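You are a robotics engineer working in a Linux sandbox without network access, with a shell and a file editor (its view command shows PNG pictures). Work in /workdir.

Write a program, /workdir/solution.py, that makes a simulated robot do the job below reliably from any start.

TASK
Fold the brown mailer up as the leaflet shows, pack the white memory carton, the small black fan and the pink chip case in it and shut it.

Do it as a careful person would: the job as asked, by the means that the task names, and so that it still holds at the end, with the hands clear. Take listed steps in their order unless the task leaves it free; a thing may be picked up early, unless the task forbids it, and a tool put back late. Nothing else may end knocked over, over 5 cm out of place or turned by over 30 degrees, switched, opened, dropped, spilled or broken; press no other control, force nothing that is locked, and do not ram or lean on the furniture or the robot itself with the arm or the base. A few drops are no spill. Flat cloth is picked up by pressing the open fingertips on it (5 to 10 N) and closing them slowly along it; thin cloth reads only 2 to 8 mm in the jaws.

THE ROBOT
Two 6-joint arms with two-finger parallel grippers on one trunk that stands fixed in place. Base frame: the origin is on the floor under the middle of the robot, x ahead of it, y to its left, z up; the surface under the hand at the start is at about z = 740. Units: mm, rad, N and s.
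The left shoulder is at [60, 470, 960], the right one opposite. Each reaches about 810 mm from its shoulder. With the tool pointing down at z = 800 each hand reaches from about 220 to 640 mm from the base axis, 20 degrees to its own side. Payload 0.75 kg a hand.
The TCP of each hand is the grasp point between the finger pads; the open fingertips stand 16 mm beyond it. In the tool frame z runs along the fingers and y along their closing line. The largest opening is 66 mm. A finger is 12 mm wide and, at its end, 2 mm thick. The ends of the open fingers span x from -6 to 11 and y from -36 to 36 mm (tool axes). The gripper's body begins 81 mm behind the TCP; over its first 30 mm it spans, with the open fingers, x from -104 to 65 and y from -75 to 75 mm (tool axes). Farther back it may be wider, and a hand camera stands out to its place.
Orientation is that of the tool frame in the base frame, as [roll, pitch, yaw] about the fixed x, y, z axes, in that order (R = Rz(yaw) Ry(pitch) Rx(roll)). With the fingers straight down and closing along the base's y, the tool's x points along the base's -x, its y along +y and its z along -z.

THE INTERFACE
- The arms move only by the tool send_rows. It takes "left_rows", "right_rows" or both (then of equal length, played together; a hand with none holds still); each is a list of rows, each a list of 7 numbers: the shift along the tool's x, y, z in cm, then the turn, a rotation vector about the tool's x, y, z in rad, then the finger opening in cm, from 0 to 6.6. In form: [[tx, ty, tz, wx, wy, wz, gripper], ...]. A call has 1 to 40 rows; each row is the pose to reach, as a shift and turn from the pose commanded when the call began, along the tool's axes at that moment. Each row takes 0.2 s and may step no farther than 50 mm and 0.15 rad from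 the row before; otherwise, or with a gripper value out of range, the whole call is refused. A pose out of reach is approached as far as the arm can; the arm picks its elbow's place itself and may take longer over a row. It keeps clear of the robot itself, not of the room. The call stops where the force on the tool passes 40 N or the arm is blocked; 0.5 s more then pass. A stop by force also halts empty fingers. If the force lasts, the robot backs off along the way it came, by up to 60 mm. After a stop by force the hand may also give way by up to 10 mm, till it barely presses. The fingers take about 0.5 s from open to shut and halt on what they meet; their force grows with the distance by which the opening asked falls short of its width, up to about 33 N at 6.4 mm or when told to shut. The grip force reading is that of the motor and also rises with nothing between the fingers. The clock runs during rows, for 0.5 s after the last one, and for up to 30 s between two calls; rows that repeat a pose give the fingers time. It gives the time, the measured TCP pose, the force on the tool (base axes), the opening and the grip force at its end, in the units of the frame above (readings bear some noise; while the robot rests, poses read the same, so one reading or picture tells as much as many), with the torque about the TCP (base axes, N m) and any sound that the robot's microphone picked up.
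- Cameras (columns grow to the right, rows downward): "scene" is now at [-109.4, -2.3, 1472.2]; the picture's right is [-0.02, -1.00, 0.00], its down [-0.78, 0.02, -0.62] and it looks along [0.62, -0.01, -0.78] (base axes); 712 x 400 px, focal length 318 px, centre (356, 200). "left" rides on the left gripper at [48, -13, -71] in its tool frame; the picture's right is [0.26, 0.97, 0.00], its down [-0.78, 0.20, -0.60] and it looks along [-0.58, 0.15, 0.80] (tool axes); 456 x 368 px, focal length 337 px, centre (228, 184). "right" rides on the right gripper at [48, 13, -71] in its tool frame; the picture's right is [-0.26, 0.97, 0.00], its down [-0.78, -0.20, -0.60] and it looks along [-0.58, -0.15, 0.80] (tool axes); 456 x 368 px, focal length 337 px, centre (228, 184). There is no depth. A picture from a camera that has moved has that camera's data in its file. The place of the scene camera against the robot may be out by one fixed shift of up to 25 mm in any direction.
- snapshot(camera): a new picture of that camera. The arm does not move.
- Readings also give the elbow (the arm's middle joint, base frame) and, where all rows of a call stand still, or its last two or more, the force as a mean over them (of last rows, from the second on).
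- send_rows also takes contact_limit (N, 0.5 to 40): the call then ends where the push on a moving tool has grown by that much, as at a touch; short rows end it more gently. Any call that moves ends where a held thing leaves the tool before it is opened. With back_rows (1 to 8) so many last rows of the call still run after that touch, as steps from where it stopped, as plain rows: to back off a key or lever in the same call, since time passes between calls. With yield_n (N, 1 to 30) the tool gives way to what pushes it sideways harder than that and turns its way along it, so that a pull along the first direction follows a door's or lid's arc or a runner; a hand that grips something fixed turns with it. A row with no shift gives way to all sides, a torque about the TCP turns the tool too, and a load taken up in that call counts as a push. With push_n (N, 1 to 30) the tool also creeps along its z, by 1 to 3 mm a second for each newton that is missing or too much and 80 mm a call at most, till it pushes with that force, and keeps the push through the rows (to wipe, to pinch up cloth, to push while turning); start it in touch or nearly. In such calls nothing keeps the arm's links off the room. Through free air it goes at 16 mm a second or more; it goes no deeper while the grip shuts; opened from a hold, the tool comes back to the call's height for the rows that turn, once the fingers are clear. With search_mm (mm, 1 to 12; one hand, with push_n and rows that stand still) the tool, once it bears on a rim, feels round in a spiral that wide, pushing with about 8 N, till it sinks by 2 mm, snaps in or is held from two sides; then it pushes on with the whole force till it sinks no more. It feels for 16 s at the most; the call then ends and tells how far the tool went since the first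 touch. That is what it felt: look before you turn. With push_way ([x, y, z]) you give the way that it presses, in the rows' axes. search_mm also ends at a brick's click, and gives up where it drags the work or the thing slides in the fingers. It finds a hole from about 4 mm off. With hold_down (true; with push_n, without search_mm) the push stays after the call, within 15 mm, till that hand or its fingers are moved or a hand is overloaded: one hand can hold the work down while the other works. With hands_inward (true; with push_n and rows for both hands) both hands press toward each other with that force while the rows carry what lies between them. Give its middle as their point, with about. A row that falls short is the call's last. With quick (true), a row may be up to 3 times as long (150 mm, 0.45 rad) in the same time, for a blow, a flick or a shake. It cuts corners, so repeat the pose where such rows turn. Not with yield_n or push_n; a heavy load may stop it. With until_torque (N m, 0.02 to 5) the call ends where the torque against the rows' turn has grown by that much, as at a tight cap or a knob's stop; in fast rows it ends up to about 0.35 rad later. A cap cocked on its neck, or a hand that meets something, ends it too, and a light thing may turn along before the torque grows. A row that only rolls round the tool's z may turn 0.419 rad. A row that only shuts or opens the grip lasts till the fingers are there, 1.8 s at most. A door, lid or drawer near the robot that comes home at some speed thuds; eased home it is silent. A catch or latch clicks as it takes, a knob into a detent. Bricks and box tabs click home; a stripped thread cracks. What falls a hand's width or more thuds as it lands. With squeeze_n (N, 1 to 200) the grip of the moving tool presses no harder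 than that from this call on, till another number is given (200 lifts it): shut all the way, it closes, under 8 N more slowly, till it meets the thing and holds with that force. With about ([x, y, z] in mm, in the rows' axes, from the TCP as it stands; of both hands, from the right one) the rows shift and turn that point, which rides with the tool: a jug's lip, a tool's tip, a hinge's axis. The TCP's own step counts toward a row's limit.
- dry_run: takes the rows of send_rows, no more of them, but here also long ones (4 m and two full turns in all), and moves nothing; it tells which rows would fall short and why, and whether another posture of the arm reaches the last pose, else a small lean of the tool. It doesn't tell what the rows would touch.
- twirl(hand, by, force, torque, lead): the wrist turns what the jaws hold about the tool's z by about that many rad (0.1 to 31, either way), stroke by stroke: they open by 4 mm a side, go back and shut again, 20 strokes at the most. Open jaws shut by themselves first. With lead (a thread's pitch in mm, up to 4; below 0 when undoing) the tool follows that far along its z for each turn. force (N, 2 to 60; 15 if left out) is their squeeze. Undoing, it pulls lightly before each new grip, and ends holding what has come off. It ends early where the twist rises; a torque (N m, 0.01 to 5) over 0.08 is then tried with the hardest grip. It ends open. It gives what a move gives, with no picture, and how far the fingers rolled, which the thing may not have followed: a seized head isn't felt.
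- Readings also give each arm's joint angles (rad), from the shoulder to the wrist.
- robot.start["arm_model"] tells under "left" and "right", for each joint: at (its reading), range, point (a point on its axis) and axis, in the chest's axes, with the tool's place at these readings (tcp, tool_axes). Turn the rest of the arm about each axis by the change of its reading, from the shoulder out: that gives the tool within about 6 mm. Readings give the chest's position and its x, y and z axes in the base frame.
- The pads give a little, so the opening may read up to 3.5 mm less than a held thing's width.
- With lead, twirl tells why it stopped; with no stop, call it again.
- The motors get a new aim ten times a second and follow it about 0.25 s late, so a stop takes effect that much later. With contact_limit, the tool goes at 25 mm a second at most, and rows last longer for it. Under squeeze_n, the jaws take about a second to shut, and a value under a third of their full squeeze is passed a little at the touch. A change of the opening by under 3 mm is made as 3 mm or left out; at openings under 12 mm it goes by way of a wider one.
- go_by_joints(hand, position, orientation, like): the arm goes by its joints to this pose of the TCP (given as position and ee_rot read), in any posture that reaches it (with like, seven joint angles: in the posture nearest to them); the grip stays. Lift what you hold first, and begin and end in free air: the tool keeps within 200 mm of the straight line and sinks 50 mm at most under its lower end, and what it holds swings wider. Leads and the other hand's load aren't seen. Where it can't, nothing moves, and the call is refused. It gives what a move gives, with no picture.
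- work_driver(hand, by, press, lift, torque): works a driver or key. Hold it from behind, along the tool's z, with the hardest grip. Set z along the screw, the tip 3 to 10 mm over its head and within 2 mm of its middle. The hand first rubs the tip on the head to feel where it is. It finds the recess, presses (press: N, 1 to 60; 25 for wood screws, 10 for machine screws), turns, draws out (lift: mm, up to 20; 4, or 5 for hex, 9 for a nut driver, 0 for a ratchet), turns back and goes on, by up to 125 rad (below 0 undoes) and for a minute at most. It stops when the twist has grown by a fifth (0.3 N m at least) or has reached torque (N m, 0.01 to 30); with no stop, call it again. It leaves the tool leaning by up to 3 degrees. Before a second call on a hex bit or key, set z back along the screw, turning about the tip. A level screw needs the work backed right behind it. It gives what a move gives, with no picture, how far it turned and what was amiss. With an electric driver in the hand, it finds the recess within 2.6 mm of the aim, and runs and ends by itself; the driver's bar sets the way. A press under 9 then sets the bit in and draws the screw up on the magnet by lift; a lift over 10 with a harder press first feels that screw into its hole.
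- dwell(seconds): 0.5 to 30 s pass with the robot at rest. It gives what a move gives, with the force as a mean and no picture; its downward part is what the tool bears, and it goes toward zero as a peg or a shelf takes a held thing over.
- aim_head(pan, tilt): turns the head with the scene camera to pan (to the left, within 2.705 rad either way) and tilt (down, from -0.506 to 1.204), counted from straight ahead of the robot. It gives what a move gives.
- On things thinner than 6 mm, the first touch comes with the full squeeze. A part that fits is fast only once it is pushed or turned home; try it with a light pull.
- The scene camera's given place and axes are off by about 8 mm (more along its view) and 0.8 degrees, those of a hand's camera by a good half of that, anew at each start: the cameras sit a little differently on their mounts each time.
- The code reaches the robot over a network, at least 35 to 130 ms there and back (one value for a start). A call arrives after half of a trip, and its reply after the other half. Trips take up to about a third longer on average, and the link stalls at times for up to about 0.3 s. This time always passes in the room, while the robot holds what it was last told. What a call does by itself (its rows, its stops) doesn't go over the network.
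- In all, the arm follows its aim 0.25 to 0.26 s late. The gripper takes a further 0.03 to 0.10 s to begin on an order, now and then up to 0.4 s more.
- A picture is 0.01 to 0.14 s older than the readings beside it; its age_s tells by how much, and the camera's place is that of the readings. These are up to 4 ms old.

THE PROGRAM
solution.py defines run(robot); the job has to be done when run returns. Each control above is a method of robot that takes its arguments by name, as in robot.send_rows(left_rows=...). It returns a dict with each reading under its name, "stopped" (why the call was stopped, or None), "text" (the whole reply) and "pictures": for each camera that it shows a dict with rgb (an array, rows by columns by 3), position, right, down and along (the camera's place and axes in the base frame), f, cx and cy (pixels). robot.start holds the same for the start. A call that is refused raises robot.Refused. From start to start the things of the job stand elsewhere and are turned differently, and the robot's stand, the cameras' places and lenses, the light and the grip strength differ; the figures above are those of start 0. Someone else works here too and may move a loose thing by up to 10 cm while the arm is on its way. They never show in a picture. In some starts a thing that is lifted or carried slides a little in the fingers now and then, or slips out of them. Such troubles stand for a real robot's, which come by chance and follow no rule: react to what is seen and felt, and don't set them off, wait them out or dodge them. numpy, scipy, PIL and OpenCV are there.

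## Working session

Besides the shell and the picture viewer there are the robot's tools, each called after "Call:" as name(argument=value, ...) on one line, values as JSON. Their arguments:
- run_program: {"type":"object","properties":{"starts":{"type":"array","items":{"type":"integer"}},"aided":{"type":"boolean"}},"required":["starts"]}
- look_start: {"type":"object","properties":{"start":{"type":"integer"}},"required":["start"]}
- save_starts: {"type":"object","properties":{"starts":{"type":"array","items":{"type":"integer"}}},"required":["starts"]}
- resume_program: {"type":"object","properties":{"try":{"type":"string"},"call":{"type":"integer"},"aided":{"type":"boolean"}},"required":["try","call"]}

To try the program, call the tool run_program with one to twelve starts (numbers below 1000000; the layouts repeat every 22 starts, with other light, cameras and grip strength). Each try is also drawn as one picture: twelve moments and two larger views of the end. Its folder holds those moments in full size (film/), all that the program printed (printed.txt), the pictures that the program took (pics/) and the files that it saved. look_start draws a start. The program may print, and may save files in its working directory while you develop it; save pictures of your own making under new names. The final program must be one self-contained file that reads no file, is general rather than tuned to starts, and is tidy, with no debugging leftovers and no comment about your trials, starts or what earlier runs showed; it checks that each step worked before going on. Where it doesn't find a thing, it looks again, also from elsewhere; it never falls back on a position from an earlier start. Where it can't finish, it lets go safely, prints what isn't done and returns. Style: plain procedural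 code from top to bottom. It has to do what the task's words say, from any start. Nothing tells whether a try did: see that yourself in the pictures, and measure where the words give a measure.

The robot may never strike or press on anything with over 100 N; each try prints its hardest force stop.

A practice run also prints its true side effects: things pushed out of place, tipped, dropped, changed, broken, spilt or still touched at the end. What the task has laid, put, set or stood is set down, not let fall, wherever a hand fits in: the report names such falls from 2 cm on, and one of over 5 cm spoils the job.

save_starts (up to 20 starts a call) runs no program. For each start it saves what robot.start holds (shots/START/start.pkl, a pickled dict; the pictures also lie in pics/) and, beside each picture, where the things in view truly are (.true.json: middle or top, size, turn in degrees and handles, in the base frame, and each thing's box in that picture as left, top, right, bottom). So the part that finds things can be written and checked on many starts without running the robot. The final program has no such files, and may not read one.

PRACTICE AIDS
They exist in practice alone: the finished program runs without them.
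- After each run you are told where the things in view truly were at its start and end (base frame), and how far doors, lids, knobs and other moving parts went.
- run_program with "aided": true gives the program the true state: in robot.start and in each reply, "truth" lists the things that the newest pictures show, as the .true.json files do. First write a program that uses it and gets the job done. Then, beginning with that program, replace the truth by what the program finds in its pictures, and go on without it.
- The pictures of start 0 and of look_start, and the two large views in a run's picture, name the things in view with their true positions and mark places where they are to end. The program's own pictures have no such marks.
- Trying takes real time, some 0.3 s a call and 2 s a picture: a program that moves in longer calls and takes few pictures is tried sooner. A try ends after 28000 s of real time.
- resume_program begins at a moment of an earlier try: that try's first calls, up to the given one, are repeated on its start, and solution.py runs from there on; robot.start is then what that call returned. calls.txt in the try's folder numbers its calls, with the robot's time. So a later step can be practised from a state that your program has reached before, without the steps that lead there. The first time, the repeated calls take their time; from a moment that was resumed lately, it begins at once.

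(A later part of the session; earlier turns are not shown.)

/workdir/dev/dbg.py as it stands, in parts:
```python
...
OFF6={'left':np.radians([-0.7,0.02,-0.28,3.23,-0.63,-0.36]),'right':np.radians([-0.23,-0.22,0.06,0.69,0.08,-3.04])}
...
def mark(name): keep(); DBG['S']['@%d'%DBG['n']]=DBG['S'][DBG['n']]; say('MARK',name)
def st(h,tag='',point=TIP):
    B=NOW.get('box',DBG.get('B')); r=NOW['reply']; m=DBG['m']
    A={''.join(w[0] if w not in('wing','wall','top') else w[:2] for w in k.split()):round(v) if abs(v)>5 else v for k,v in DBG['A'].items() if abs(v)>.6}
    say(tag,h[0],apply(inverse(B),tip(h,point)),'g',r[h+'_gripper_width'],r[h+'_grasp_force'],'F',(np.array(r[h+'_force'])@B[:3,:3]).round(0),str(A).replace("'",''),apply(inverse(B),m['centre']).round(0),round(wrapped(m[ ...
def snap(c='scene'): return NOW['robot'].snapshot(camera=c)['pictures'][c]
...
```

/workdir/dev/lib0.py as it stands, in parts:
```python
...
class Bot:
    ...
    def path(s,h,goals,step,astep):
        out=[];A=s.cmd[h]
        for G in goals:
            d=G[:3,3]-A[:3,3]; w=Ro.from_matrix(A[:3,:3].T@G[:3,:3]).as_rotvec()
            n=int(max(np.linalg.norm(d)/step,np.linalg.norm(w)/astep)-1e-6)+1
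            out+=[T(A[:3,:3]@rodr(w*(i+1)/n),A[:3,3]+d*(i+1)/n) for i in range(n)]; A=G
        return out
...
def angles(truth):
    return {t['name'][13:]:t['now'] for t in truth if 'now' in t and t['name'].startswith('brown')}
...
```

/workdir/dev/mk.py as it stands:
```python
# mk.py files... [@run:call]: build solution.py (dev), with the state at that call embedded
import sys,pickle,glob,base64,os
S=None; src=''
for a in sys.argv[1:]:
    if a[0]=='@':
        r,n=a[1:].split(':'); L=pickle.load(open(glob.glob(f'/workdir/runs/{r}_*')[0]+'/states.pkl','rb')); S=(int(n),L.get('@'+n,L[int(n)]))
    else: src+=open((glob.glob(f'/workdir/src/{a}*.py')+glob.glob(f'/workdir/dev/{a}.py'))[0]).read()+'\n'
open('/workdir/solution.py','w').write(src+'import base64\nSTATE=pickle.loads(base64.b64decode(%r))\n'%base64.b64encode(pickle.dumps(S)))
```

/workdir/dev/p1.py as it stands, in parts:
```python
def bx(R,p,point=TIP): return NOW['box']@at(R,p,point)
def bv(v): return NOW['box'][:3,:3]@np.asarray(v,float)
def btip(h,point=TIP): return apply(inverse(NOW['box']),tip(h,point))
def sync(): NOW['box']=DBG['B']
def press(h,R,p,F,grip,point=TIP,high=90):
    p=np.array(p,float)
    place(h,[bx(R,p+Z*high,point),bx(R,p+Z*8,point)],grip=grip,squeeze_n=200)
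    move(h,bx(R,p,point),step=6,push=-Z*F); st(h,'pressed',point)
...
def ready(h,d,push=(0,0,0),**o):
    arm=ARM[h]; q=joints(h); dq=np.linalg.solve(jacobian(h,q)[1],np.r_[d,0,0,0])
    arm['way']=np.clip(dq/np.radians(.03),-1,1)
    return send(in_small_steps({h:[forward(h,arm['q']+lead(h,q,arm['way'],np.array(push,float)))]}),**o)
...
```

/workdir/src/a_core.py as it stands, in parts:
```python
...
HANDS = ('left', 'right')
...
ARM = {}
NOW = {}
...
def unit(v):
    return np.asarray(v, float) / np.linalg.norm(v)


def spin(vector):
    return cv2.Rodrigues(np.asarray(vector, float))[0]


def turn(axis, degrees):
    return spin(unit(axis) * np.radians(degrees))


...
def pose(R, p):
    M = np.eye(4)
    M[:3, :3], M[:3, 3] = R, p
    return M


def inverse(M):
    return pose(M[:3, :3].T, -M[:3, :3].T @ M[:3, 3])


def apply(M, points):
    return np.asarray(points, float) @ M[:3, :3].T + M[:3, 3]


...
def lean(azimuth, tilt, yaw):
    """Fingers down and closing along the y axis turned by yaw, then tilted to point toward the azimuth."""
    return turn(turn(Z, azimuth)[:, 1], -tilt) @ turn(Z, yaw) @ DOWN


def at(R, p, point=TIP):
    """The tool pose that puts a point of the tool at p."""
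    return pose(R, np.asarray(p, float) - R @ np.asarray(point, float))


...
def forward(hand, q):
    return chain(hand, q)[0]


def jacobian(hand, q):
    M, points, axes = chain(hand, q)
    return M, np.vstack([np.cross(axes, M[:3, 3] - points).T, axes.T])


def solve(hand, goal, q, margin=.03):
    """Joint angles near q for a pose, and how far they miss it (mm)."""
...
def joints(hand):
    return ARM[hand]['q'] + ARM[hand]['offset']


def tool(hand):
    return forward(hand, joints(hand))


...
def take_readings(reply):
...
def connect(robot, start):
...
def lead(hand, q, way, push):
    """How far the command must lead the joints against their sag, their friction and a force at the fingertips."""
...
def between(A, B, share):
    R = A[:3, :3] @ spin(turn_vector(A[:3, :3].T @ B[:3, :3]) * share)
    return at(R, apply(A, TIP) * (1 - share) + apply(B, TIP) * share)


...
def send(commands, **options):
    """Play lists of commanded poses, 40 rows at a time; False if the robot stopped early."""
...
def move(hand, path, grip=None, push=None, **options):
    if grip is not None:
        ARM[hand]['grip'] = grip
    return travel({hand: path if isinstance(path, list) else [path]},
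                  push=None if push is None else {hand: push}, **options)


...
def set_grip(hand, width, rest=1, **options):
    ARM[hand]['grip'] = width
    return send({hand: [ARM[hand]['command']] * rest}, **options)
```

View /workdir/start0/pics/000_scene.png

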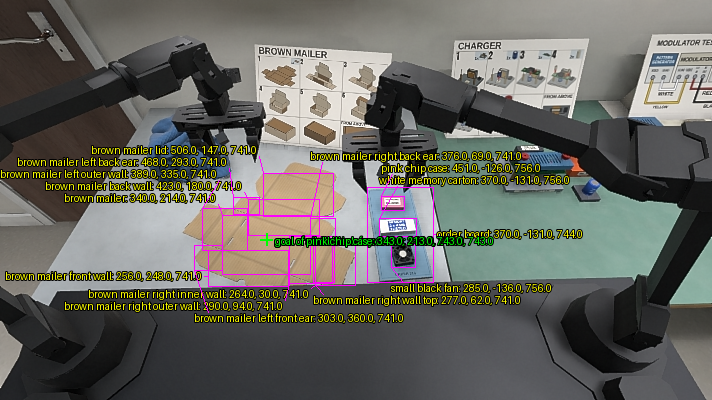

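View /workdir/tmp/gripper.png

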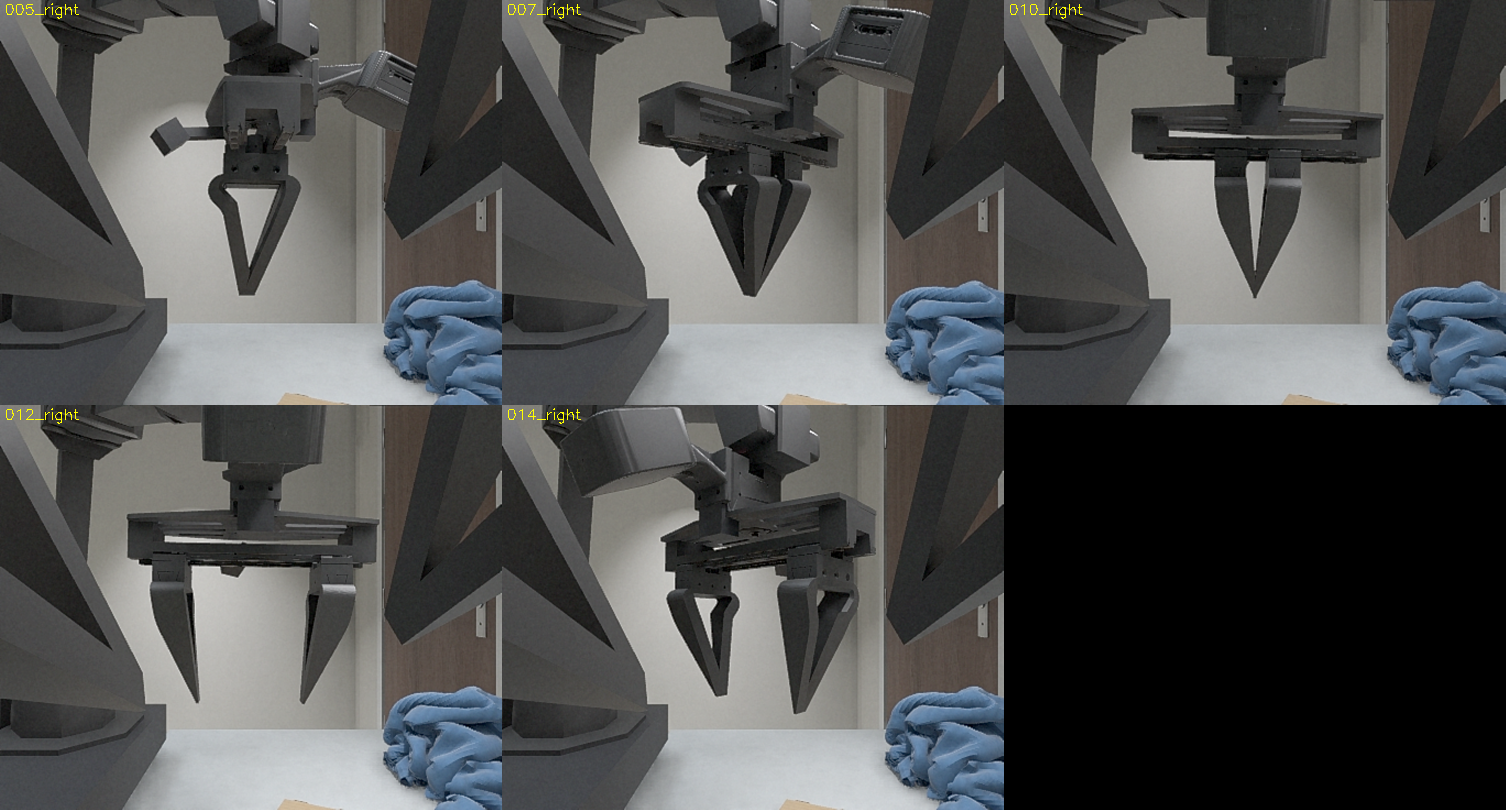

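```bash
cd /workdir && cat dev/vis0.py && cat dev/mont.py && ls runs/026_start6 runs/026_start6/film && ./o 026 | head -40; ls tmp
```

```text
from scipy.ndimage import map_coordinates
from scipy.optimize import least_squares
CARD=2.6
HALF=[(-111,0),(-113,6),(-118,9.5),(-122,10.5),(-122,95.5),(-119,96),(-119,123),(-104,149.8),(-66,149.8),(-60.5,150),(-60.5,162.3),(-56.5,162.3),(-56.5,168),(-53.2,229.2),(-42,229.2),(-40,231.5),(-22,231.5),(-20,229.2),(20,229.2),(22,231.5),(40,231.5),(42,229.2),(53.2,229.2),(56.5,168),(56.5,162.3),(60.5,162.3),(60.5,150),(66,149.8),(104,149.8),(119,123),(119,96),(122,95.5),(123,88),(125.3,94),(129.2,104.6),(136,114),(144.8,123),(158,132.8),(172.4,141),(211.3,141),(229.5,88),(237,88),(237,82.5),(273,82.5),(283,79.7),(290.7,72.3),(293.7,61.5),(293.7,0)]
OUTLINE=np.array(HALF+[(u,-v) for u,v in HALF[-2:0:-1]])
SLOTS=[np.array([(a,c),(b,c),(b,d),(a,d)]) for a,b in ((18.7,43.3),(-43.3,-18.7)) for c,d in ((89.4,93.9),(-93.9,-89.4))]
def rim_points():
    P=[];N=[]
    for poly in [OUTLINE]+SLOTS:
        for a,b in zip(poly,np.roll(poly,-1,0)):
            L=np.linalg.norm(b-a)
            if L<4 or (L<7 and poly is OUTLINE): continue
            n=max(1,int(L/4)); t=(b-a)/L
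            for i in range(n): P.append(np.r_[a+(b-a)*(i+1)/(n+1),CARD]); N.append([-t[1],t[0],0])
    return np.array(P),np.array(N)
RIM,RIMN=rim_points()
def proj(C,p,P):
    q=(np.asarray(P,float)-C[:3,3])@C[:3,:3]
    return q[...,:2]/np.maximum(q[...,2:],1)*p['f']+[p['cx']-.5,p['cy']-.5]
def tint(p):
    if 'tint' not in p:
        im=cv2.GaussianBlur(p['rgb'].astype(np.float32),(0,0),.7)
        p['tint']=np.log((im[...,0]+12)/(im[...,2]+12)); p['light']=im.mean(2)
    return p['tint'],p['light']
def rim_match(p,C,rad):
    F,V=tint(p); H,W=F.shape
    uv=proj(C,p,RIM); tt=proj(C,p,RIM+np.cross(RIMN,[0,0,1]))-uv
    n=np.c_[-tt[:,1],tt[:,0]]; n/=np.linalg.norm(n,axis=1)[:,None]+1e-9
    n*=np.sign(((proj(C,p,RIM+RIMN)-uv)*n).sum(1))[:,None]
    s=np.arange(-rad,rad+.01,.5 if rad>6 else .25); X=uv[:,None]+s[None,:,None]*n[:,None]
    f=lambda I,o: map_coordinates(I,[X[...,1]+o*n[:,None,1],X[...,0]+o*n[:,None,0]],order=1,mode='nearest')
    lim=.45*np.percentile(V[::4,::4],70)
    G=(f(F,-1)-f(F,1))*(f(V,2.5)>lim)*(f(V,-2.5)>lim)*(X[...,0]>2)*(X[...,0]<W-3)*(X[...,1]>2)*(X[...,1]<H-3)
    k=G.argmax(1); ok=(G.max(1)>.12)&(k>0)&(k<len(s)-1)
    return RIM[ok],(uv+s[k,None]*n)[ok],n[ok]
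def upd(C,x): return C@T(rodr(x[:3]),x[3:6])
def rim_fit(p,C0):
    x=np.zeros(6)
    for rad in (45,30,20,10,5,3,2.5):
        P,uv,n=rim_match(p,upd(C0,x),rad)
        w=np.array([30,30,30,.1,.1,.1])*(rad/2 if rad>6 else .2)
        o=least_squares(lambda x:np.r_[((proj(upd(C0,x),p,P)-uv)*n).sum(1),x*w],x,loss='cauchy',f_scale=rad/5,x_scale=[.004]*3+[1]*3,max_nfev=12); x=o.x
    return upd(C0,x),(P,uv,n),np.median(np.abs(o.fun[:-6])),np.linalg.inv(o.jac.T@o.jac)
import cv2,numpy as np,sys,glob
# usage: mont.py run cam scale cols [names...]
run=sorted(glob.glob(f'/workdir/runs/{sys.argv[1]}*'))[0]; cam=sys.argv[2]; sc=float(sys.argv[3]); cols=int(sys.argv[4])
fs=sorted(glob.glob(f'{run}/pics/*_{cam}.png'))[1:]
if len(sys.argv)>5: fs=eval('fs['+sys.argv[5]+']') if ':' in sys.argv[5] else [fs[int(i)] for i in sys.argv[5].split(',')]
ims=[]
for f in fs:
    im=cv2.imread(f)
    if 'scene' in f:
        x0,y0,x1,y1=map(int,(sys.argv[6] if len(sys.argv)>6 else '150,80,450,320').split(',')); im=im[y0:y1,x0:x1]
    else: im=im[::-1,::-1]
    im=(255*(im/255.)**0.7).astype(np.uint8)
    im=cv2.resize(im,None,fx=sc,fy=sc,interpolation=cv2.INTER_CUBIC if sc>1 else cv2.INTER_AREA)
    cv2.putText(im,f.split('/')[-1][:-4],(4,14),0,0.5,(0,255,255),1); ims.append(im)
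H=max(i.shape[0] for i in ims);W=max(i.shape[1] for i in ims)
ims=[np.pad(i,((0,H-i.shape[0]),(0,W-i.shape[1]),(0,0))) for i in ims]
while len(ims)%cols: ims.append(np.zeros_like(ims[0]))
cv2.imwrite('/workdir/tmp/a.png',np.vstack([np.hstack(ims[i:i+cols]) for i in range(0,len(ims),cols)]))
runs/026_start6:
calls.txt
film
film.png
out.txt
pics
printed.txt
solution.py
states.pkl

runs/026_start6/film:
00_47s.png
01_53s.png
02_74s.png
03_94s.png
04_115s.png
05_126s.png
06_144s.png
07_153s.png
08_179s.png
09_193s.png
10_211s.png
11_211s.png
/workdir/runs/026_start6
34 100 l [-58.7  52.6  50.4] g 65.9 1.6 F [-9.  7.  6.] {fwa: 89} [ 2. -0.  1.] 0 0
35 back l [-120.3   56.2   31.5] g 65.5 0.1 F [ 5. -7. -4.] {fwa: 44} [ 2. -0.  1.] 0 0
36 dwelt l [-120.4   55.8   33.2] g 65.5 0.0 F [ 2. -3. -4.] {fwa: 44} [ 2. -0.  1.] 0 0
39 100 l [-57.   52.7  51.6] g 65.9 1.2 F [-9.  8.  4.] {fwa: 94} [0. 0. 1.] 0 0
40 dwelt l [-55.1  52.8  51.3] g 65.9 1.0 F [-5.  3.  5.] {fwa: 97} [0. 0. 1.] 0 0
41 back l [-118.9   55.6   32.1] g 65.5 0.0 F [ 5. -7. -5.] {fwa: 56} [0. 0. 1.] 0 0
42 dwelt l [-119.5   55.2   33.5] g 65.5 0.2 F [ 4. -4. -3.] {fwa: 56} [0. 0. 1.] 0 0
45 125 l [-22.1  53.1  55.4] g 64.4 0.0 F [ 0.  5. 12.] {fwa: 125} [0. 0. 1.] 0 0
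46 back l [-110.2   54.9   44.2] g 65.5 0.1 F [ 6. -8. -3.] {fwa: 50} [0. 0. 1.] 0 0
47 dwelt l [-110.4   54.9   45.5] g 65.5 0.1 F [ 3. -5. -3.] {fwa: 50} [0. 0. 1.] 0 0
49 140 l [-12.8  52.3  46.8] g 64.8 0.1 F [-0.  5. 12.] {fwa: 137, lfe: -4.7, rfe: -4.7} [-1.  0.  1.] 0 0
50 back l [-103.3   55.    49.6] g 65.5 0.1 F [ 5. -9. -3.] {fwa: 56, lfe: -0.8, rfe: -0.8} [-1.  0.  1.] 0 0
51 dwelt l [-103.6   55.1   51. ] g 65.5 0.1 F [ 3. -4. -2.] {fwa: 56, lfe: -0.8, rfe: -0.8} [-1.  0.  1.] 0 0
53 150 l [-7.7 52.6 42.2] g 64.8 0.1 F [-1.  6. 15.] {fwa: 143, lfe: -16, rfe: -16} [0. 0. 1.] 0 0
54 back l [-97.3  54.1  52.7] g 65.5 0.0 F [ 6. -7. -3.] {fwa: 61, lfe: -5, rfe: -5} [0. 0. 1.] 0 0
55 dwelt l [-97.9  54.   54. ] g 65.5 0.1 F [ 2. -4. -2.] {fwa: 61, lfe: -5, rfe: -5} [0. 0. 1.] 0 0
57 150 l [-19.8  52.7  32.8] g 65.9 1.5 F [-8.  7. 11.] {fwa: 143, lfe: -18, rfe: -18} [0. 0. 1.] 0 0
58 dwelt l [-18.6  52.7  31.4] g 65.9 1.8 F [-7.  5.  9.] {fwa: 145, lfe: -24, rfe: -24} [0. 0. 1.] 0 0
59 back l [-98.2  55.6  51.5] g 65.5 0.0 F [ 5. -7. -4.] {fwa: 86, lfe: -10, rfe: -10} [0. 0. 1.] 0 0
60 dwelt l [-98.8  55.3  53.2] g 65.5 0.0 F [ 2. -5. -3.] {fwa: 86, lfe: -10, rfe: -10} [0. 0. 1.] 0 0
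62 160 l [-17.2  53.   28.5] g 65.9 1.5 F [-14.  12.  17.] {fwa: 149, lfe: -32, rfe: -32} [0. 0. 1.] 0 0
63 back l [-92.1  55.4  49.2] g 65.5 0.0 F [ 6. -8. -3.] {fwa: 88, lfe: -17, rfe: -17} [0. 0. 1.] 0 0
64 dwelt l [-92.6  55.5  50.6] g 65.5 0.2 F [ 3. -4. -2.] {fwa: 88, lfe: -17, rfe: -17} [0. 0. 1.] 0 0
a.png
b.png
fit.pkl
gripper.png
ident.pkl
k.py
lay.py
m0.png
m12.png
m18.png
m6.png
top.py
```

View /workdir/runs/026_start6/film.png

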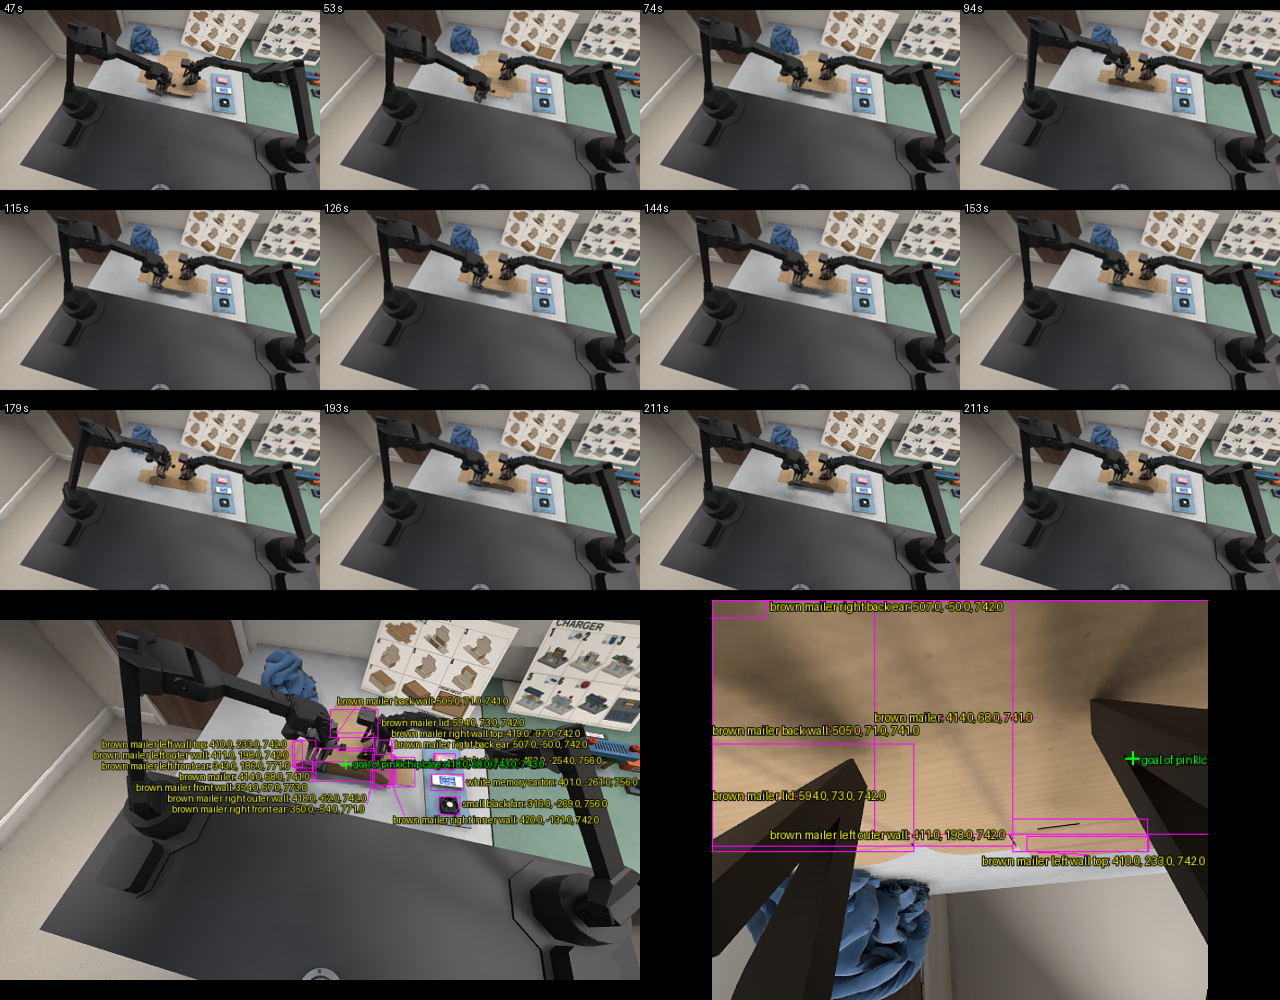

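```bash
cd /workdir && cat runs/026_start6/printed.txt | head -20; python3 - <<'E'
import json,glob
for s in range(20):
    f=glob.glob(f'shots/{s}/pics/*scene.true.json')[0]
    T=json.load(open(f))
    T=T if isinstance(T,list) else T.get('things',T)
    d={t['name']:t for t in T}
    m=d['brown mailer']
    def c(n): 
        t=d.get(n); return (tuple(round(x) for x in t['centre'][:2]),round(t['yaw'])) if t else None
    print(s,[round(x) for x in m['centre'][:2]],round(m['yaw']+90),c('order board'),c('white memory carton'),c('small black fan'),c('pink chip case'))
print(T[0])
print([t['name'] for t in T])
E
```

```text
0 [340, 214] -22 ((370, -131), -86) ((370, -131), -86) ((285, -136), -82) ((451, -126), -91)
1 [334, 189] 28 None ((521, -195), 10) ((536, -279), 14) ((507, -114), 5)
2 [384, 177] 16 ((478, -255), 60) ((478, -255), 60) ((551, -298), 64) ((407, -214), 55)
3 [407, 193] 0 ((469, -188), -84) ((469, -188), -84) ((385, -197), -80) ((551, -179), -89)
4 [405, 150] 20 ((384, -255), -125) ((384, -255), -125) ((315, -206), -121) ((451, -302), -130)
5 [324, 231] -6 ((486, -197), 32) ((486, -197), 32) ((531, -269), 36) ((443, -128), 27)
6 [341, 49] 13 ((401, -261), -85) ((401, -261), -85) ((316, -269), -81) ((482, -254), -90)
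7 [281, 207] 27 None ((506, -163), -3) ((503, -248), 1) ((510, -81), -8)
8 [317, 221] 12 None ((524, -154), -95) ((440, -146), -91) ((606, -161), -100)
9 [295, 278] 3 ((445, -147), 27) ((445, -147), 27) ((483, -223), 31) ((408, -74), 22)
10 [273, 107] -18 ((429, -253), -68) ((429, -253), -68) ((350, -284), -64) ((505, -223), -73)
11 [316, 181] 14 ((510, -237), -176) ((510, -237), -176) ((505, -153), -172) ((516, -319), 179)
12 [299, 90] 21 ((403, -336), 160) ((403, -336), 160) ((432, -256), 164) ((376, -414), 155)
13 [282, 190] -22 ((499, -176), -161) ((499, -176), -161) ((471, -95), -157) ((526, -253), -166)
14 [400, 173] 2 ((505, -231), -85) ((505, -231), -85) ((420, -239), -81) ((587, -223), -90)
15 [298, 75] 8 ((419, -257), -76) ((419, -257), -76) ((336, -278), -72) ((498, -236), -81)
16 [373, 243] 19 None ((499, -107), 80) ((583, -122), 84) ((419, -92), 75)
17 [273, 163] 25 ((410, -237), -112) ((410, -237), -112) ((331, -206), -108) ((486, -268), -117)
18 [409, 205] 2 None ((503, -183), -127) ((435, -131), -123) ((568, -233), -132)
19 [248, 62] -12 None ((438, -331), -119) ((364, -290), -115) ((510, -371), -124)
{'name': 'brown mailer', 'centre': [248.0, 62.0, 741.0], 'size': [196.0, 118.0, 3.0], 'yaw': -102.0, 'tilt': 0, 'foot_top_z': [740.0, 743.0], 'box': [318, 222, 405, 265]}
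['brown mailer', 'white memory carton', 'brown mailer inside', 'small black fan', 'pink chip case', 'brown mailer back wall', 'brown mailer lid', 'brown mailer right back ear', 'brown mailer right lid wing', 'brown mailer left back ear', 'brown mailer left lid wing', 'brown mailer right outer wall', 'brown mailer tuck flap', 'brown mailer right wall top', 'brown mailer left outer wall', 'brown mailer right inner wall']
```

```bash
cd /workdir && cat > src/b_mailer.py <<'E'

# ---------------------------------------------------------------- the mailer
# Its frame: origin under the middle of the base, u (x) toward the lid, v (y) to the left.

CARD = 2.6


def mirrored(half):
    return half + [(u, -v) for u, v in half[::-1]]


def mailer_panels():
    """For each panel: its parent, a point and the axis of its crease, and its outline in the flat blank."""
    panels = {
        'base': (None, (0, 0), X, mirrored([(-59, 98.2), (59, 98.2)])),
        'front': ('base', (-59, 0), Y, mirrored(
            [(-111.5, 3), (-114.5, 7.5), (-122, 10.5), (-122, 95.5), (-59, 95.5)])),
        'back': ('base', (59, 0), -Y, mirrored([(59, 95.5), (121.9, 95.5)])),
        'lid': ('back', (121.9, 0), -Y, mirrored([(121.9, 87.6), (236.1, 87.6)])),
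        'tuck': ('lid', (236.1, 0), -Y, mirrored(
            [(236.1, 82.5), (273, 82.5), (283, 79.7), (290.7, 72.3), (293.7, 61.5)]))}
    ear = [(62.3, 95.5), (62.3, 149.8), (104, 149.8), (119, 123), (119, 95.5)]
    sides = {
        'front ear': ('front', 95, [(-u, v) for u, v in ear[::-1]]),
        'back ear': ('back', 95, ear),
        'wing': ('lid', 87.3, [(124.8, 87.6), (129.2, 104.6), (144.8, 122.7), (172.4, 141), (211.3, 141), (229.5, 87.6)]),
        'outer': ('base', 98.25, [(-60.5, 98.2), (-60.5, 161.4), (60.5, 161.4), (60.5, 98.2)]),
        'top': ('outer', 161.4, [(-56.5, 161.4), (-56.5, 168.1), (56.5, 168.1), (56.5, 161.4)]),
        'inner': ('top', 168.1, [(-56.5, 168.1), (-53.2, 229.2), (-42, 229.2), (-40, 231.6), (-22, 231.6), (-20, 229.2),
                                 (20, 229.2), (22, 231.6), (40, 231.6), (42, 229.2), (53.2, 229.2), (56.5, 168.1)])}
    for side, sign in SIDES.items():
        for name, (parent, v, outline) in sides.items():
            panels[side + ' ' + name] = (parent if parent in panels else side + ' ' + parent, (0, sign * v), sign * X,
                                         [(a, sign * b) for a, b in outline[::sign]])
    return panels


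SIDES = {'left': 1, 'right': -1}
PANELS = mailer_panels()


def folded(angles):
    """Where each panel lies in the mailer's frame when its creases stand at these angles."""
    frames = {}
    for name, (parent, point, axis, _) in PANELS.items():
        point, R = np.r_[point, CARD / 2], spin(axis * np.radians(angles.get(name, 0.)))
        frames[name] = frames.get(parent, np.eye(4)) @ pose(R, point - R @ point)
    return frames
E
cat > dev/geo.py <<'E'
import sys,pickle; sys.path.insert(0,'/workdir')
exec(open('/workdir/src/a_core.py').read()); exec(open('/workdir/src/b_mailer.py').read())
from scipy.spatial import ConvexHull
from matplotlib.path import Path if False else None
E
python3 -c "import matplotlib; print(matplotlib.__version__)"; cat > dev/geo.py <<'E'
# offline clearance / reach tool
import sys,pickle,itertools
exec(open('/workdir/src/a_core.py').read()); exec(open('/workdir/src/b_mailer.py').read())
from scipy.spatial import ConvexHull
np.set_printoptions(precision=1,suppress=True,linewidth=200)
connect(None,pickle.load(open('/workdir/shots/6/start.pkl','rb')))
def boxv(x,y,z): return list(itertools.product(x,y,z))
def parts(h,w):
    s=-1 if h=='left' else 1; P={}
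    for n,k in (('f+',1),('f-',-1)):
        P[n]=[(x,k*(w/2+y),z) for xs,ys,z in (((-2,8),(0,2.5),16),((-27,24),(3,24),-46)) for x in xs for y in ys]
        P['c'+n]=boxv((-25,20),(k*(w/2+3),k*(w/2+25)),(-46,-81))
    P['body']=boxv((-34,24),(-75,75),(-78,-115)); P['motor']=boxv((-30,25),(-27,27),(-115,-215))
    P['cube']=boxv((20,63),(13*s-12,13*s+12),(-60,-86)); P['hous']=boxv((-104,-30),(-28,28),(-82,-138))
    return {k:np.array(v,float) for k,v in P.items()}
_c={}
def hulls(h,w):
    if (h,w) not in _c:
        r={}
        for k,v in parts(h,w).items():
            H=ConvexHull(v); pts=[]
            for t in H.simplices:
                a,b,c=v[t]; n=int(max(np.linalg.norm(a-b),np.linalg.norm(a-c),np.linalg.norm(b-c))/7)+1
                pts+=[a+(b-a)*i/n+(c-a)*j/n for i in range(n+1) for j in range(n+1-i)]
            r[k]=(H.equations,np.unique(np.round(pts,0),axis=0),v,H.simplices)
        _c[h,w]=r
    return _c[h,w]
def sd(eq,p): return (p@eq[:,:3].T+eq[:,3]).max(1)
PP={}
for n,(_,_,_,o) in PANELS.items():
    o=np.array(o,np.float32); g=[(u,v) for u in np.arange(o[:,0].min(),o[:,0].max(),4) for v in np.arange(o[:,1].min(),o[:,1].max(),4) if cv2.pointPolygonTest(o,(float(u),float(v)),False)>0]
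    for a,b in zip(o,np.roll(o,-1,0)): g+=[a+(b-a)*t for t in np.linspace(0,1,int(np.linalg.norm(b-a)/2)+2)]
    PP[n]=np.c_[np.array(g),np.full(len(g),1.3)]
def vs_box(h,M,w,A,lim=12):
    F=folded(A); I=inverse(M); out=[]
    for n in PP:
        p=apply(I@F[n],PP[n]); d,k=min((sd(e[0],p).min()-1.3,k) for k,e in hulls(h,w).items())
        if d<lim: out.append((round(d),k,n))
    return sorted(out)
def vs_hand(Ml,wl,Mr,wr):
    T=inverse(Ml)@Mr
    return min((round(sd(a[0],apply(T,b[1])).min()),ka,kb) for ka,a in hulls('left',wl).items() for kb,b in hulls('right',wr).items())
def vs_room(h,M,w):
    p=np.vstack([apply(M,e[1]) for k,e in hulls(h,w).items() if k[0]!='f']); 
    return round(np.maximum(p[:,0]-180,p[:,2]-833).min()), round(p[:,2].min()-740)
def ik(h,M,q=None):
    best=None
    az=np.arctan2(M[1,3]-470*SIDES[h],M[0,3]-60)
    seeds=[q] if q is not None else [ARM[h]['q']+[0,.4,0,a,0,b] for a in (0,) for b in (0,1.2,-1.2)]
    for s in seeds:
        r=solve(h,M,np.array(s,float)); 
        if best is None or r[1]<best[1]-.1: best=r
    q,m=best; lo,hi=ARM[h]['range'].T; mg=np.minimum(q-lo,hi-q)
    return q,'miss%.0f'%m if m>.5 else 'ok q%d:%.2f'%(mg.argmin()+1,mg.min())
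def BOX(x,y,yaw): return pose(turn(Z,yaw),[x,y,740])
def report(tag,B,A,lim=12,**H):
    s=tag
    for h,(M,w) in H.items(): s+=' | %s %s room%s %s'%(h[0],ik(h,B@M)[1],vs_room(h,B@M,w),str(vs_box(h,M,w,A,lim)).replace("'",''))
    if len(H)==2: s+=' | hh %s'%(vs_hand(*H['left'],*H['right']),)
    print(s.replace("'",''))
def draw(A,views=((180,50),(180,90),(90,5),(180,5)),size=300,**H):
    F=folded(A); polys=[(apply(F[n],np.c_[np.array(o),np.full(len(o),1.3)]),(90,150,200)) for n,(_,_,_,o) in PANELS.items()]
    for h,(M,w) in H.items():
        for k,e in hulls(h,w).items(): polys+=[(apply(M,e[2][t]),(200,120,120) if h=='left' else (120,200,120)) for t in e[3]]
    ims=[]
    for az,el in views:
        d=-(turn(Z,az)@turn(Y,-el))[:,0]; r=unit(np.cross(d,Z)) if el<89 else turn(Z,az)[:,1]; dn=np.cross(d,r); im=np.full((size,size,3),255,np.uint8); s=size/520
        for p,c in sorted(polys,key=lambda pc:-(pc[0]@d).mean()):
            n=np.cross(p[1]-p[0],p[2]-p[0]); k=.55+.45*abs(unit(n+1e-9)@unit([.3,.5,.8])); q=(np.c_[(p-[30,0,80])@r,(p-[30,0,80])@dn]*s+size/2).round().astype(np.int32)
            cv2.fillPoly(im,[q],tuple(int(k*x) for x in c))
            if c[0]==90: cv2.polylines(im,[q],True,(0,0,0))
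        ims.append(im)
    return np.hstack(ims)
def low_finger(R,w=66): return np.array([3,-np.sign(R[2,1])*w/2,16])
E
cat > tmp/g1.py <<'E'
exec(open('/workdir/dev/geo.py').read())
import json,glob
ST=[(340,214,-22),(334,189,28),(384,177,16),(407,193,0),(405,150,20),(324,231,-6),(341,49,13),(281,207,27),(317,221,12),(295,278,3),(273,107,-18),(316,181,14),(299,90,21),(282,190,-22),(400,173,2),(298,75,8),(373,243,19),(273,163,25),(409,205,2),(248,62,-12)]
R=lean(199,4,109); L=(at(R,[222.5,112.5,0],low_finger(R)),66)
for i,s in enumerate(ST):
    Rr=lean(90-s[2]-20,35,-90-s[2]*0); H=(at(Rr,[0,-55,2.6]),66)
    report(str(i),BOX(*s),{},lim=-1,left=L,right=H)
cv2.imwrite('tmp/a.png',draw({'front':86,'back':86,'lid':-28,'left front ear':70},left=L,right=H))
E
python3 tmp/g1.py
```

```text
0 | l ok q2:0.23 room(306, 60) [] | r miss12 room(32, 21) [(-1, f-, base)] | hh (112, body, cf+)
1 | l ok q6:0.51 room(183, 60) [] | r ok q2:0.17 room(81, 18) [(-6, f-, base)] | hh (127, body, f+)
2 | l ok q2:0.41 room(281, 60) [] | r ok q2:0.15 room(117, 21) [(-4, f-, base)] | hh (126, body, f+)
3 | l ok q2:0.15 room(342, 60) [] | r ok q2:0.08 room(127, 20) [(-3, f-, base)] | hh (123, body, f+)
4 | l ok q2:0.37 room(286, 60) [] | r ok q2:0.18 room(142, 20) [(-4, f-, base)] | hh (126, body, f+)
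5 | l ok q2:0.43 room(270, 60) [] | r ok q2:0.11 room(37, 19) [(-3, f-, base)] | hh (121, body, body)
6 | l ok q2:0.35 room(247, 60) [] | r ok q2:0.52 room(71, 22) [(-4, f-, base)] | hh (125, body, f+)
7 | l ok q6:0.56 room(134, 60) [] | r ok q2:0.20 room(26, 18) [(-6, f-, base)] | hh (127, body, f+)
8 | l ok q2:0.58 room(225, 60) [] | r ok q2:0.13 room(46, 22) [(-4, f-, base)] | hh (125, body, f+)
9 | l ok q2:0.59 room(224, 60) [] | r miss56 room(17, 20) [(-4, f-, base)] | hh (124, body, f+)
10 | l ok q2:0.28 room(238, 60) [] | r ok q6:0.03 room(-25, 21) [(-2, f-, base)] | hh (114, body, cf+)
11 | l ok q2:0.57 room(220, 60) [] | r ok q2:0.26 room(47, 21) [(-4, f-, base)] | hh (125, body, f+)
12 | l ok q6:0.36 room(176, 60) [] | r ok q2:0.48 room(38, 19) [(-4, f-, base)] | hh (126, body, f+)
13 | l ok q2:0.38 room(248, 60) [] | r miss49 room(-21, 21) [(-1, f-, base)] | hh (112, body, cf+)
14 | l ok q2:0.19 room(331, 60) [] | r ok q2:0.17 room(121, 20) [(-4, f-, base)] | hh (124, body, f+)
15 | l ok q2:0.44 room(216, 60) [] | r ok q2:0.53 room(24, 21) [(-5, f-, base)] | hh (125, body, f+)
16 | l ok q2:0.51 room(258, 60) [] | r miss50 room(109, 20) [(-4, f-, base)] | hh (126, body, f+)
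17 | l ok q6:0.46 room(134, 60) [] | r ok q2:0.34 room(16, 19) [(-5, f-, base)] | hh (127, body, f+)
18 | l ok q2:0.19 room(340, 60) [] | r miss21 room(130, 20) [(-4, f-, base)] | hh (124, body, f+)
19 | l ok q2:0.32 room(204, 60) [] | r miss2 room(-40, 20) [(-3, f-, base)] | hh (117, f+, body)Traceback (most recent call last):
  File "<string>", line 1, in <module>
    import matplotlib; print(matplotlib.__version__)
    ^^^^^^^^^^^^^^^^^
ModuleNotFoundError: No module named 'matplotlib'
```

View /workdir/tmp/a.png

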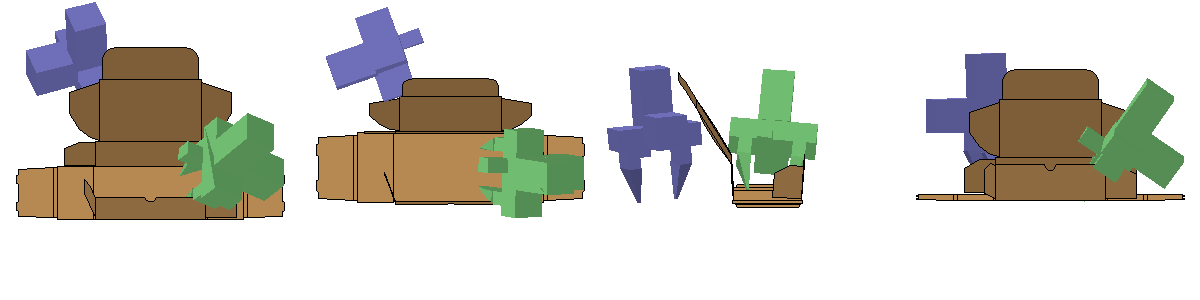

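```bash
cd /workdir && cat >> dev/p1.py <<'E'
def offs():
    for h in HANDS: ARM[h]['offset']=OFF6[h]
def wait(s): take_readings(NOW['robot'].dwell(seconds=s))
def up(h,d=60,**o): move(h,pose(np.eye(3),Z*d)@tool(h),**o)
def lidpt(th,lam,r,v):
    a,b=np.radians([th,th+lam]); return np.array([59+63*np.cos(a)+r*np.cos(b),v,1.3+63*np.sin(a)+r*np.sin(b)])
E
cat > dev/e10.py <<'E'
def main(robot):
    offs(); sync(); h='left'
    move('left',bx(lean(199,4,109),[190,110,200]))
    press('right',lean(55,30,55),[-28,-30,2.6],20,66)
    R=lean(199,4,109); t=low_finger(R); n=turn(Z,199)[:,0]
    press(h,R,np.array([221.2,112,0])-1.5*n,1,66,t,high=60); ready(h,Z)
    set_grip(h,0,squeeze_n=4,rest=2); st(h,'closed',t); mark('closed')
    p=btip(h,t)
    move(h,[bx(R,p+Z*z+n*(z*.3+z*z/320),t) for z in (4,8,12,16,20)],push=bv(n*2)); w=ARM[h]['width']; t=low_finger(R,w); st(h,'raised',t)
    ARM[h]['grip']=min(66,w); 
    for ths in ((10,15,20,25),(30,35,40),(45,50,55)):
        move(h,[bx(lean(199,4*(1-th/55),109-19*th/55),lidpt(th,.6*th,99-th*.1,112)-Z*3,t) for th in ths],step=12,squeeze_n=200); st(h,ths[-1],t)
    mark('up'); snap()
E
python3 dev/mk.py a_ b_ dbg p1 e10
```

```text
(no output)
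```

Call:
run_program(starts=[6], aided=true)

```text
start 6: the program ran to its end; ended at 35 s after 19 calls; force stops 0; side effects: mailer is still touched; mailer front is still touched; picture: runs/027_start6/film.png
truly, at the start (base frame, mm): brown mailer middle [341.0, 49.0, 741.0], turned -77.0 degrees; white memory carton middle [401.0, -261.0, 756.0], turned -85.0 degrees; brown mailer inside top [345.0, 50.0, 743.0], turned -77.0 degrees; small black fan middle [316.0, -269.0, 756.0], turned -81.0 degrees; pink chip case middle [482.0, -254.0, 756.0], turned -90.0 degrees; brown mailer front wall middle [253.0, 29.0, 741.0], turned to 0.0 degrees (shut 90.0, open 0.0); brown mailer left front ear middle [227.0, 148.0, 741.0], turned to -0.0 degrees (shut 90.0, open 0.0); brown mailer left outer wall middle [312.0, 176.0, 741.0], turned to -0.0 degrees (shut 90.0, open 0.0); brown mailer right front ear middle [280.0, -89.0, 741.0], turned to -0.0 degrees (shut 90.0, open 0.0); order board middle [401.0, -261.0, 744.0], turned -85.0 degrees; brown mailer back wall middle [429.0, 69.0, 741.0], turned to -0.0 degrees (shut 90.0, open 0.0); brown mailer right outer wall middle [369.0, -78.0, 741.0], turned to -0.0 degrees (shut 90.0, open 0.0); brown mailer left wall top middle [305.0, 210.0, 741.0], turned to 0.0 degrees (shut 90.0, open 0.0); brown mailer left back ear middle [401.0, 187.0, 741.0], turned to 0.0 degrees (shut 90.0, open 0.0); brown mailer right wall top middle [377.0, -112.0, 741.0], turned to 0.0 degrees (shut 90.0, open 0.0); brown mailer left inner wall middle [297.0, 243.0, 741.0], turned to 0.0 degrees (shut 90.0, open 0.0)
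truly, at the end (base frame, mm): brown mailer middle [341.0, 49.0, 741.0], turned -77.0 degrees; white memory carton middle [401.0, -261.0, 756.0], turned -85.0 degrees; brown mailer inside top [345.0, 50.0, 743.0], turned -77.0 degrees; small black fan middle [316.0, -269.0, 756.0], turned -81.0 degrees; brown mailer front wall middle [253.0, 30.0, 741.0], turned to 0.0 degrees (shut 90.0, open 0.0); brown mailer right outer wall middle [369.0, -78.0, 741.0], turned to 0.0 degrees (shut 90.0, open 0.0); brown mailer right front ear middle [280.0, -88.0, 742.0], turned to 0.0 degrees (shut 90.0, open 0.0); brown mailer back wall middle [429.0, 69.0, 742.0], turned to 0.0 degrees (shut 90.0, open 0.0); brown mailer right wall top middle [377.0, -112.0, 742.0], turned to -0.0 degrees (shut 90.0, open 0.0); brown mailer right back ear middle [454.0, -49.0, 742.0], turned to 0.0 degrees (shut 90.0, open 0.0); brown mailer left back ear middle [402.0, 187.0, 742.0], turned to -0.0 degrees (shut 90.0, open 0.0); brown mailer right inner wall middle [385.0, -145.0, 742.0], turned to -0.0 degrees (shut 90.0, open 0.0); brown mailer left front ear middle [227.0, 148.0, 742.0], turned to 0.0 degrees (shut 90.0, open 0.0); brown mailer left outer wall middle [313.0, 176.0, 742.0], turned to 0.0 degrees (shut 90.0, open 0.0); brown mailer left lid wing middle [493.0, 196.0, 742.0], turned to -0.0 degrees (shut 90.0, open 0.0); brown mailer left wall top middle [305.0, 210.0, 742.0], turned to -0.0 degrees (shut 90.0, open 0.0)
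truly, parts that move: brown mailer front wall turns from 90 (shut) to 0 (open) degrees: 0 at the start, 0 to 0 on the way, 0 at the end; brown mailer left front ear turns from 90 (shut) to 0 (open) degrees: -0 at the start, -0 to -0 on the way, 0 at the end; brown mailer left outer wall turns from 90 (shut) to 0 (open) degrees: -0 at the start, -0 to -0 on the way, 0 at the end; brown mailer right front ear turns from 90 (shut) to 0 (open) degrees: -0 at the start, -0 to -0 on the way, 0 at the end; brown mailer back wall turns from 90 (shut) to 0 (open) degrees: -0 at the start, -0 to -0 on the way, 0 at the end; brown mailer right outer wall turns from 90 (shut) to 0 (open) degrees: -0 at the start, -0 to -0 on the way, 0 at the end; brown mailer left wall top turns from 90 (shut) to 0 (open) degrees: 0 at the start, 0 to 0 on the way, -0 at the end; brown mailer left back ear turns from 90 (shut) to 0 (open) degrees: 0 at the start, 0 to 0 on the way, -0 at the end
```

```bash
cd /workdir && ./o
```

```text
/workdir/runs/027_start6
7 pressed r [-30.2 -33.8   5.5] g 65.9 0.1 F [-5. -6. 29.] {} [ 0. -0.  1.] 0 0
12 pressed l [222.5 113.8   0.1] g 65.9 0.0 F [-7.  8.  4.] {} [ 0. -0.  1.] 0 0
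14 closed l [224.1 113.8   3.5] g 0.0 23.9 F [ 4. -4. -3.] {} [ 0. -0.  1.] 0 0
14 MARK closed
15 raised l [182.5  98.4  25. ] g 0.0 24.3 F [ 8. -7. -5.] {} [ 0. -0.  1.] 0 0
16 25 l [191.  113.8  85.3] g 0.0 24.8 F [ 9. -9. -2.] {} [ 0. -0.  1.] 0 0
17 40 l [150.5 113.3 123.1] g 0.0 24.1 F [ 9. -8. -2.] {} [ 0. -0.  1.] 0 0
18 55 l [100.7 113.7 142.3] g 0.0 24.5 F [ 6. -8. -1.] {} [ 0. -0.  1.] 0 0
18 MARK up
```

```bash
cd /workdir && cat >> dev/p1.py <<'E'
def ramp(h,goal,way,push=(0,0,0),rows=6,**o):
    arm=ARM[h]; q=solve(h,goal,joints(h))[0]; dq=np.linalg.solve(jacobian(h,q)[1],np.r_[way,0,0,0])
    arm['way']=np.clip(dq/np.radians(.03),-1,1); C=forward(h,q-arm['offset']+lead(h,q,arm['way'],np.array(push,float)))
    return send({h:[between(arm['command'],C,(i+1)/rows) for i in range(rows)]},**o)
E
cat > dev/e10.py <<'E'
def main(robot):
    offs(); sync(); h='left'
    R=lean(199,4,109); t=low_finger(R); n=turn(Z,199)[:,0]
    set_grip(h,0,squeeze_n=5,rest=2); st(h,'closed',low_finger(R,ARM[h]['width'])); mark('closed')
    p=btip(h,t)
    ramp(h,bx(R,p+Z*3+n,t),Z,bv(n*2),rows=8); st(h,'ramp',low_finger(R,ARM[h]['width']))
    move(h,[bx(R,p+Z*z+n*(z*.3+z*z/320),t) for z in (8,12,16,20)],push=bv(n*2)); w=ARM[h]['width']; t=low_finger(R,w); st(h,'raised',t)
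    ARM[h]['grip']=min(66,w); 
    for ths in ((10,15,20,25),(30,35,40),(45,50,55)):
        move(h,[bx(lean(199,4*(1-th/55),109-19*th/55),lidpt(th,.6*th,99-th*.1,112)-Z*3,t) for th in ths],step=12,squeeze_n=200); st(h,ths[-1],t)
    mark('up'); snap()
E
python3 dev/mk.py a_ b_ dbg p1 e10 @027:12
```

```text
(no output)
```

Call:
resume_program(try="027_start6", call=12, aided=true)

```text
start 6: the program ran to its end; ended at 36 s after 7 calls; force stops 0; side effects: mailer is still touched; mailer front is still touched; picture: runs/028_start6/film.png
truly, at the start (base frame, mm): brown mailer middle [341.0, 49.0, 741.0], turned -77.0 degrees; white memory carton middle [401.0, -261.0, 756.0], turned -85.0 degrees; brown mailer inside top [345.0, 50.0, 743.0], turned -77.0 degrees; small black fan middle [316.0, -269.0, 756.0], turned -81.0 degrees; pink chip case middle [482.0, -254.0, 756.0], turned -90.0 degrees; brown mailer front wall middle [253.0, 29.0, 741.0], turned to 0.0 degrees (shut 90.0, open 0.0); brown mailer left front ear middle [227.0, 148.0, 741.0], turned to -0.0 degrees (shut 90.0, open 0.0); brown mailer left outer wall middle [312.0, 176.0, 741.0], turned to -0.0 degrees (shut 90.0, open 0.0); brown mailer right front ear middle [280.0, -89.0, 741.0], turned to -0.0 degrees (shut 90.0, open 0.0); order board middle [401.0, -261.0, 744.0], turned -85.0 degrees; brown mailer back wall middle [429.0, 69.0, 741.0], turned to -0.0 degrees (shut 90.0, open 0.0); brown mailer right outer wall middle [369.0, -78.0, 741.0], turned to -0.0 degrees (shut 90.0, open 0.0); brown mailer left wall top middle [305.0, 210.0, 741.0], turned to 0.0 degrees (shut 90.0, open 0.0); brown mailer left back ear middle [401.0, 187.0, 741.0],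 turned to 0.0 degrees (shut 90.0, open 0.0); brown mailer right wall top middle [377.0, -112.0, 741.0], turned to 0.0 degrees (shut 90.0, open 0.0); brown mailer left inner wall middle [297.0, 243.0, 741.0], turned to 0.0 degrees (shut 90.0, open 0.0)
truly, at the end (base frame, mm): brown mailer middle [341.0, 49.0, 741.0], turned -77.0 degrees; white memory carton middle [401.0, -261.0, 756.0], turned -85.0 degrees; brown mailer inside top [344.0, 50.0, 743.0], turned -77.0 degrees; small black fan middle [316.0, -269.0, 756.0], turned -81.0 degrees; brown mailer front wall middle [253.0, 29.0, 741.0], turned to 0.0 degrees (shut 90.0, open 0.0); brown mailer right outer wall middle [369.0, -77.0, 742.0], turned to 0.0 degrees (shut 90.0, open 0.0); brown mailer right front ear middle [281.0, -89.0, 742.0], turned to 0.0 degrees (shut 90.0, open 0.0); brown mailer back wall middle [429.0, 70.0, 742.0], turned to 0.1 degrees (shut 90.0, open 0.0); brown mailer right wall top middle [377.0, -111.0, 742.0], turned to -0.0 degrees (shut 90.0, open 0.0); brown mailer right back ear middle [454.0, -49.0, 742.0], turned to 0.0 degrees (shut 90.0, open 0.0); brown mailer left back ear middle [400.0, 187.0, 742.0], turned to 0.0 degrees (shut 90.0, open 0.0); brown mailer right inner wall middle [385.0, -145.0, 742.0], turned to -0.0 degrees (shut 90.0, open 0.0); brown mailer left front ear middle [227.0, 148.0, 742.0], turned to 0.0 degrees (shut 90.0, open 0.0); brown mailer left outer wall middle [312.0, 176.0, 742.0], turned to 0.0 degrees (shut 90.0, open 0.0); brown mailer left wall top middle [304.0, 210.0, 742.0], turned to -0.0 degrees (shut 90.0, open 0.0); brown mailer left lid wing middle [492.0, 197.0, 742.0], turned to 1.1 degrees (shut 90.0, open 0.0)
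truly, parts that move: brown mailer front wall turns from 90 (shut) to 0 (open) degrees: 0 at the start, 0 to 0 on the way, 0 at the end; brown mailer left front ear turns from 90 (shut) to 0 (open) degrees: -0 at the start, -0 to -0 on the way, 0 at the end; brown mailer left outer wall turns from 90 (shut) to 0 (open) degrees: -0 at the start, -0 to -0 on the way, 0 at the end; brown mailer right front ear turns from 90 (shut) to 0 (open) degrees: -0 at the start, -0 to -0 on the way, 0 at the end; brown mailer back wall turns from 90 (shut) to 0 (open) degrees: -0 at the start, -0 to 5.3 on the way, 0.1 at the end; brown mailer right outer wall turns from 90 (shut) to 0 (open) degrees: -0 at the start, -0 to -0 on the way, 0 at the end; brown mailer left wall top turns from 90 (shut) to 0 (open) degrees: 0 at the start, 0 to 0 on the way, -0 at the end; brown mailer left back ear turns from 90 (shut) to 0 (open) degrees: 0 at the start, 0 to 0 on the way, 0 at the end
```

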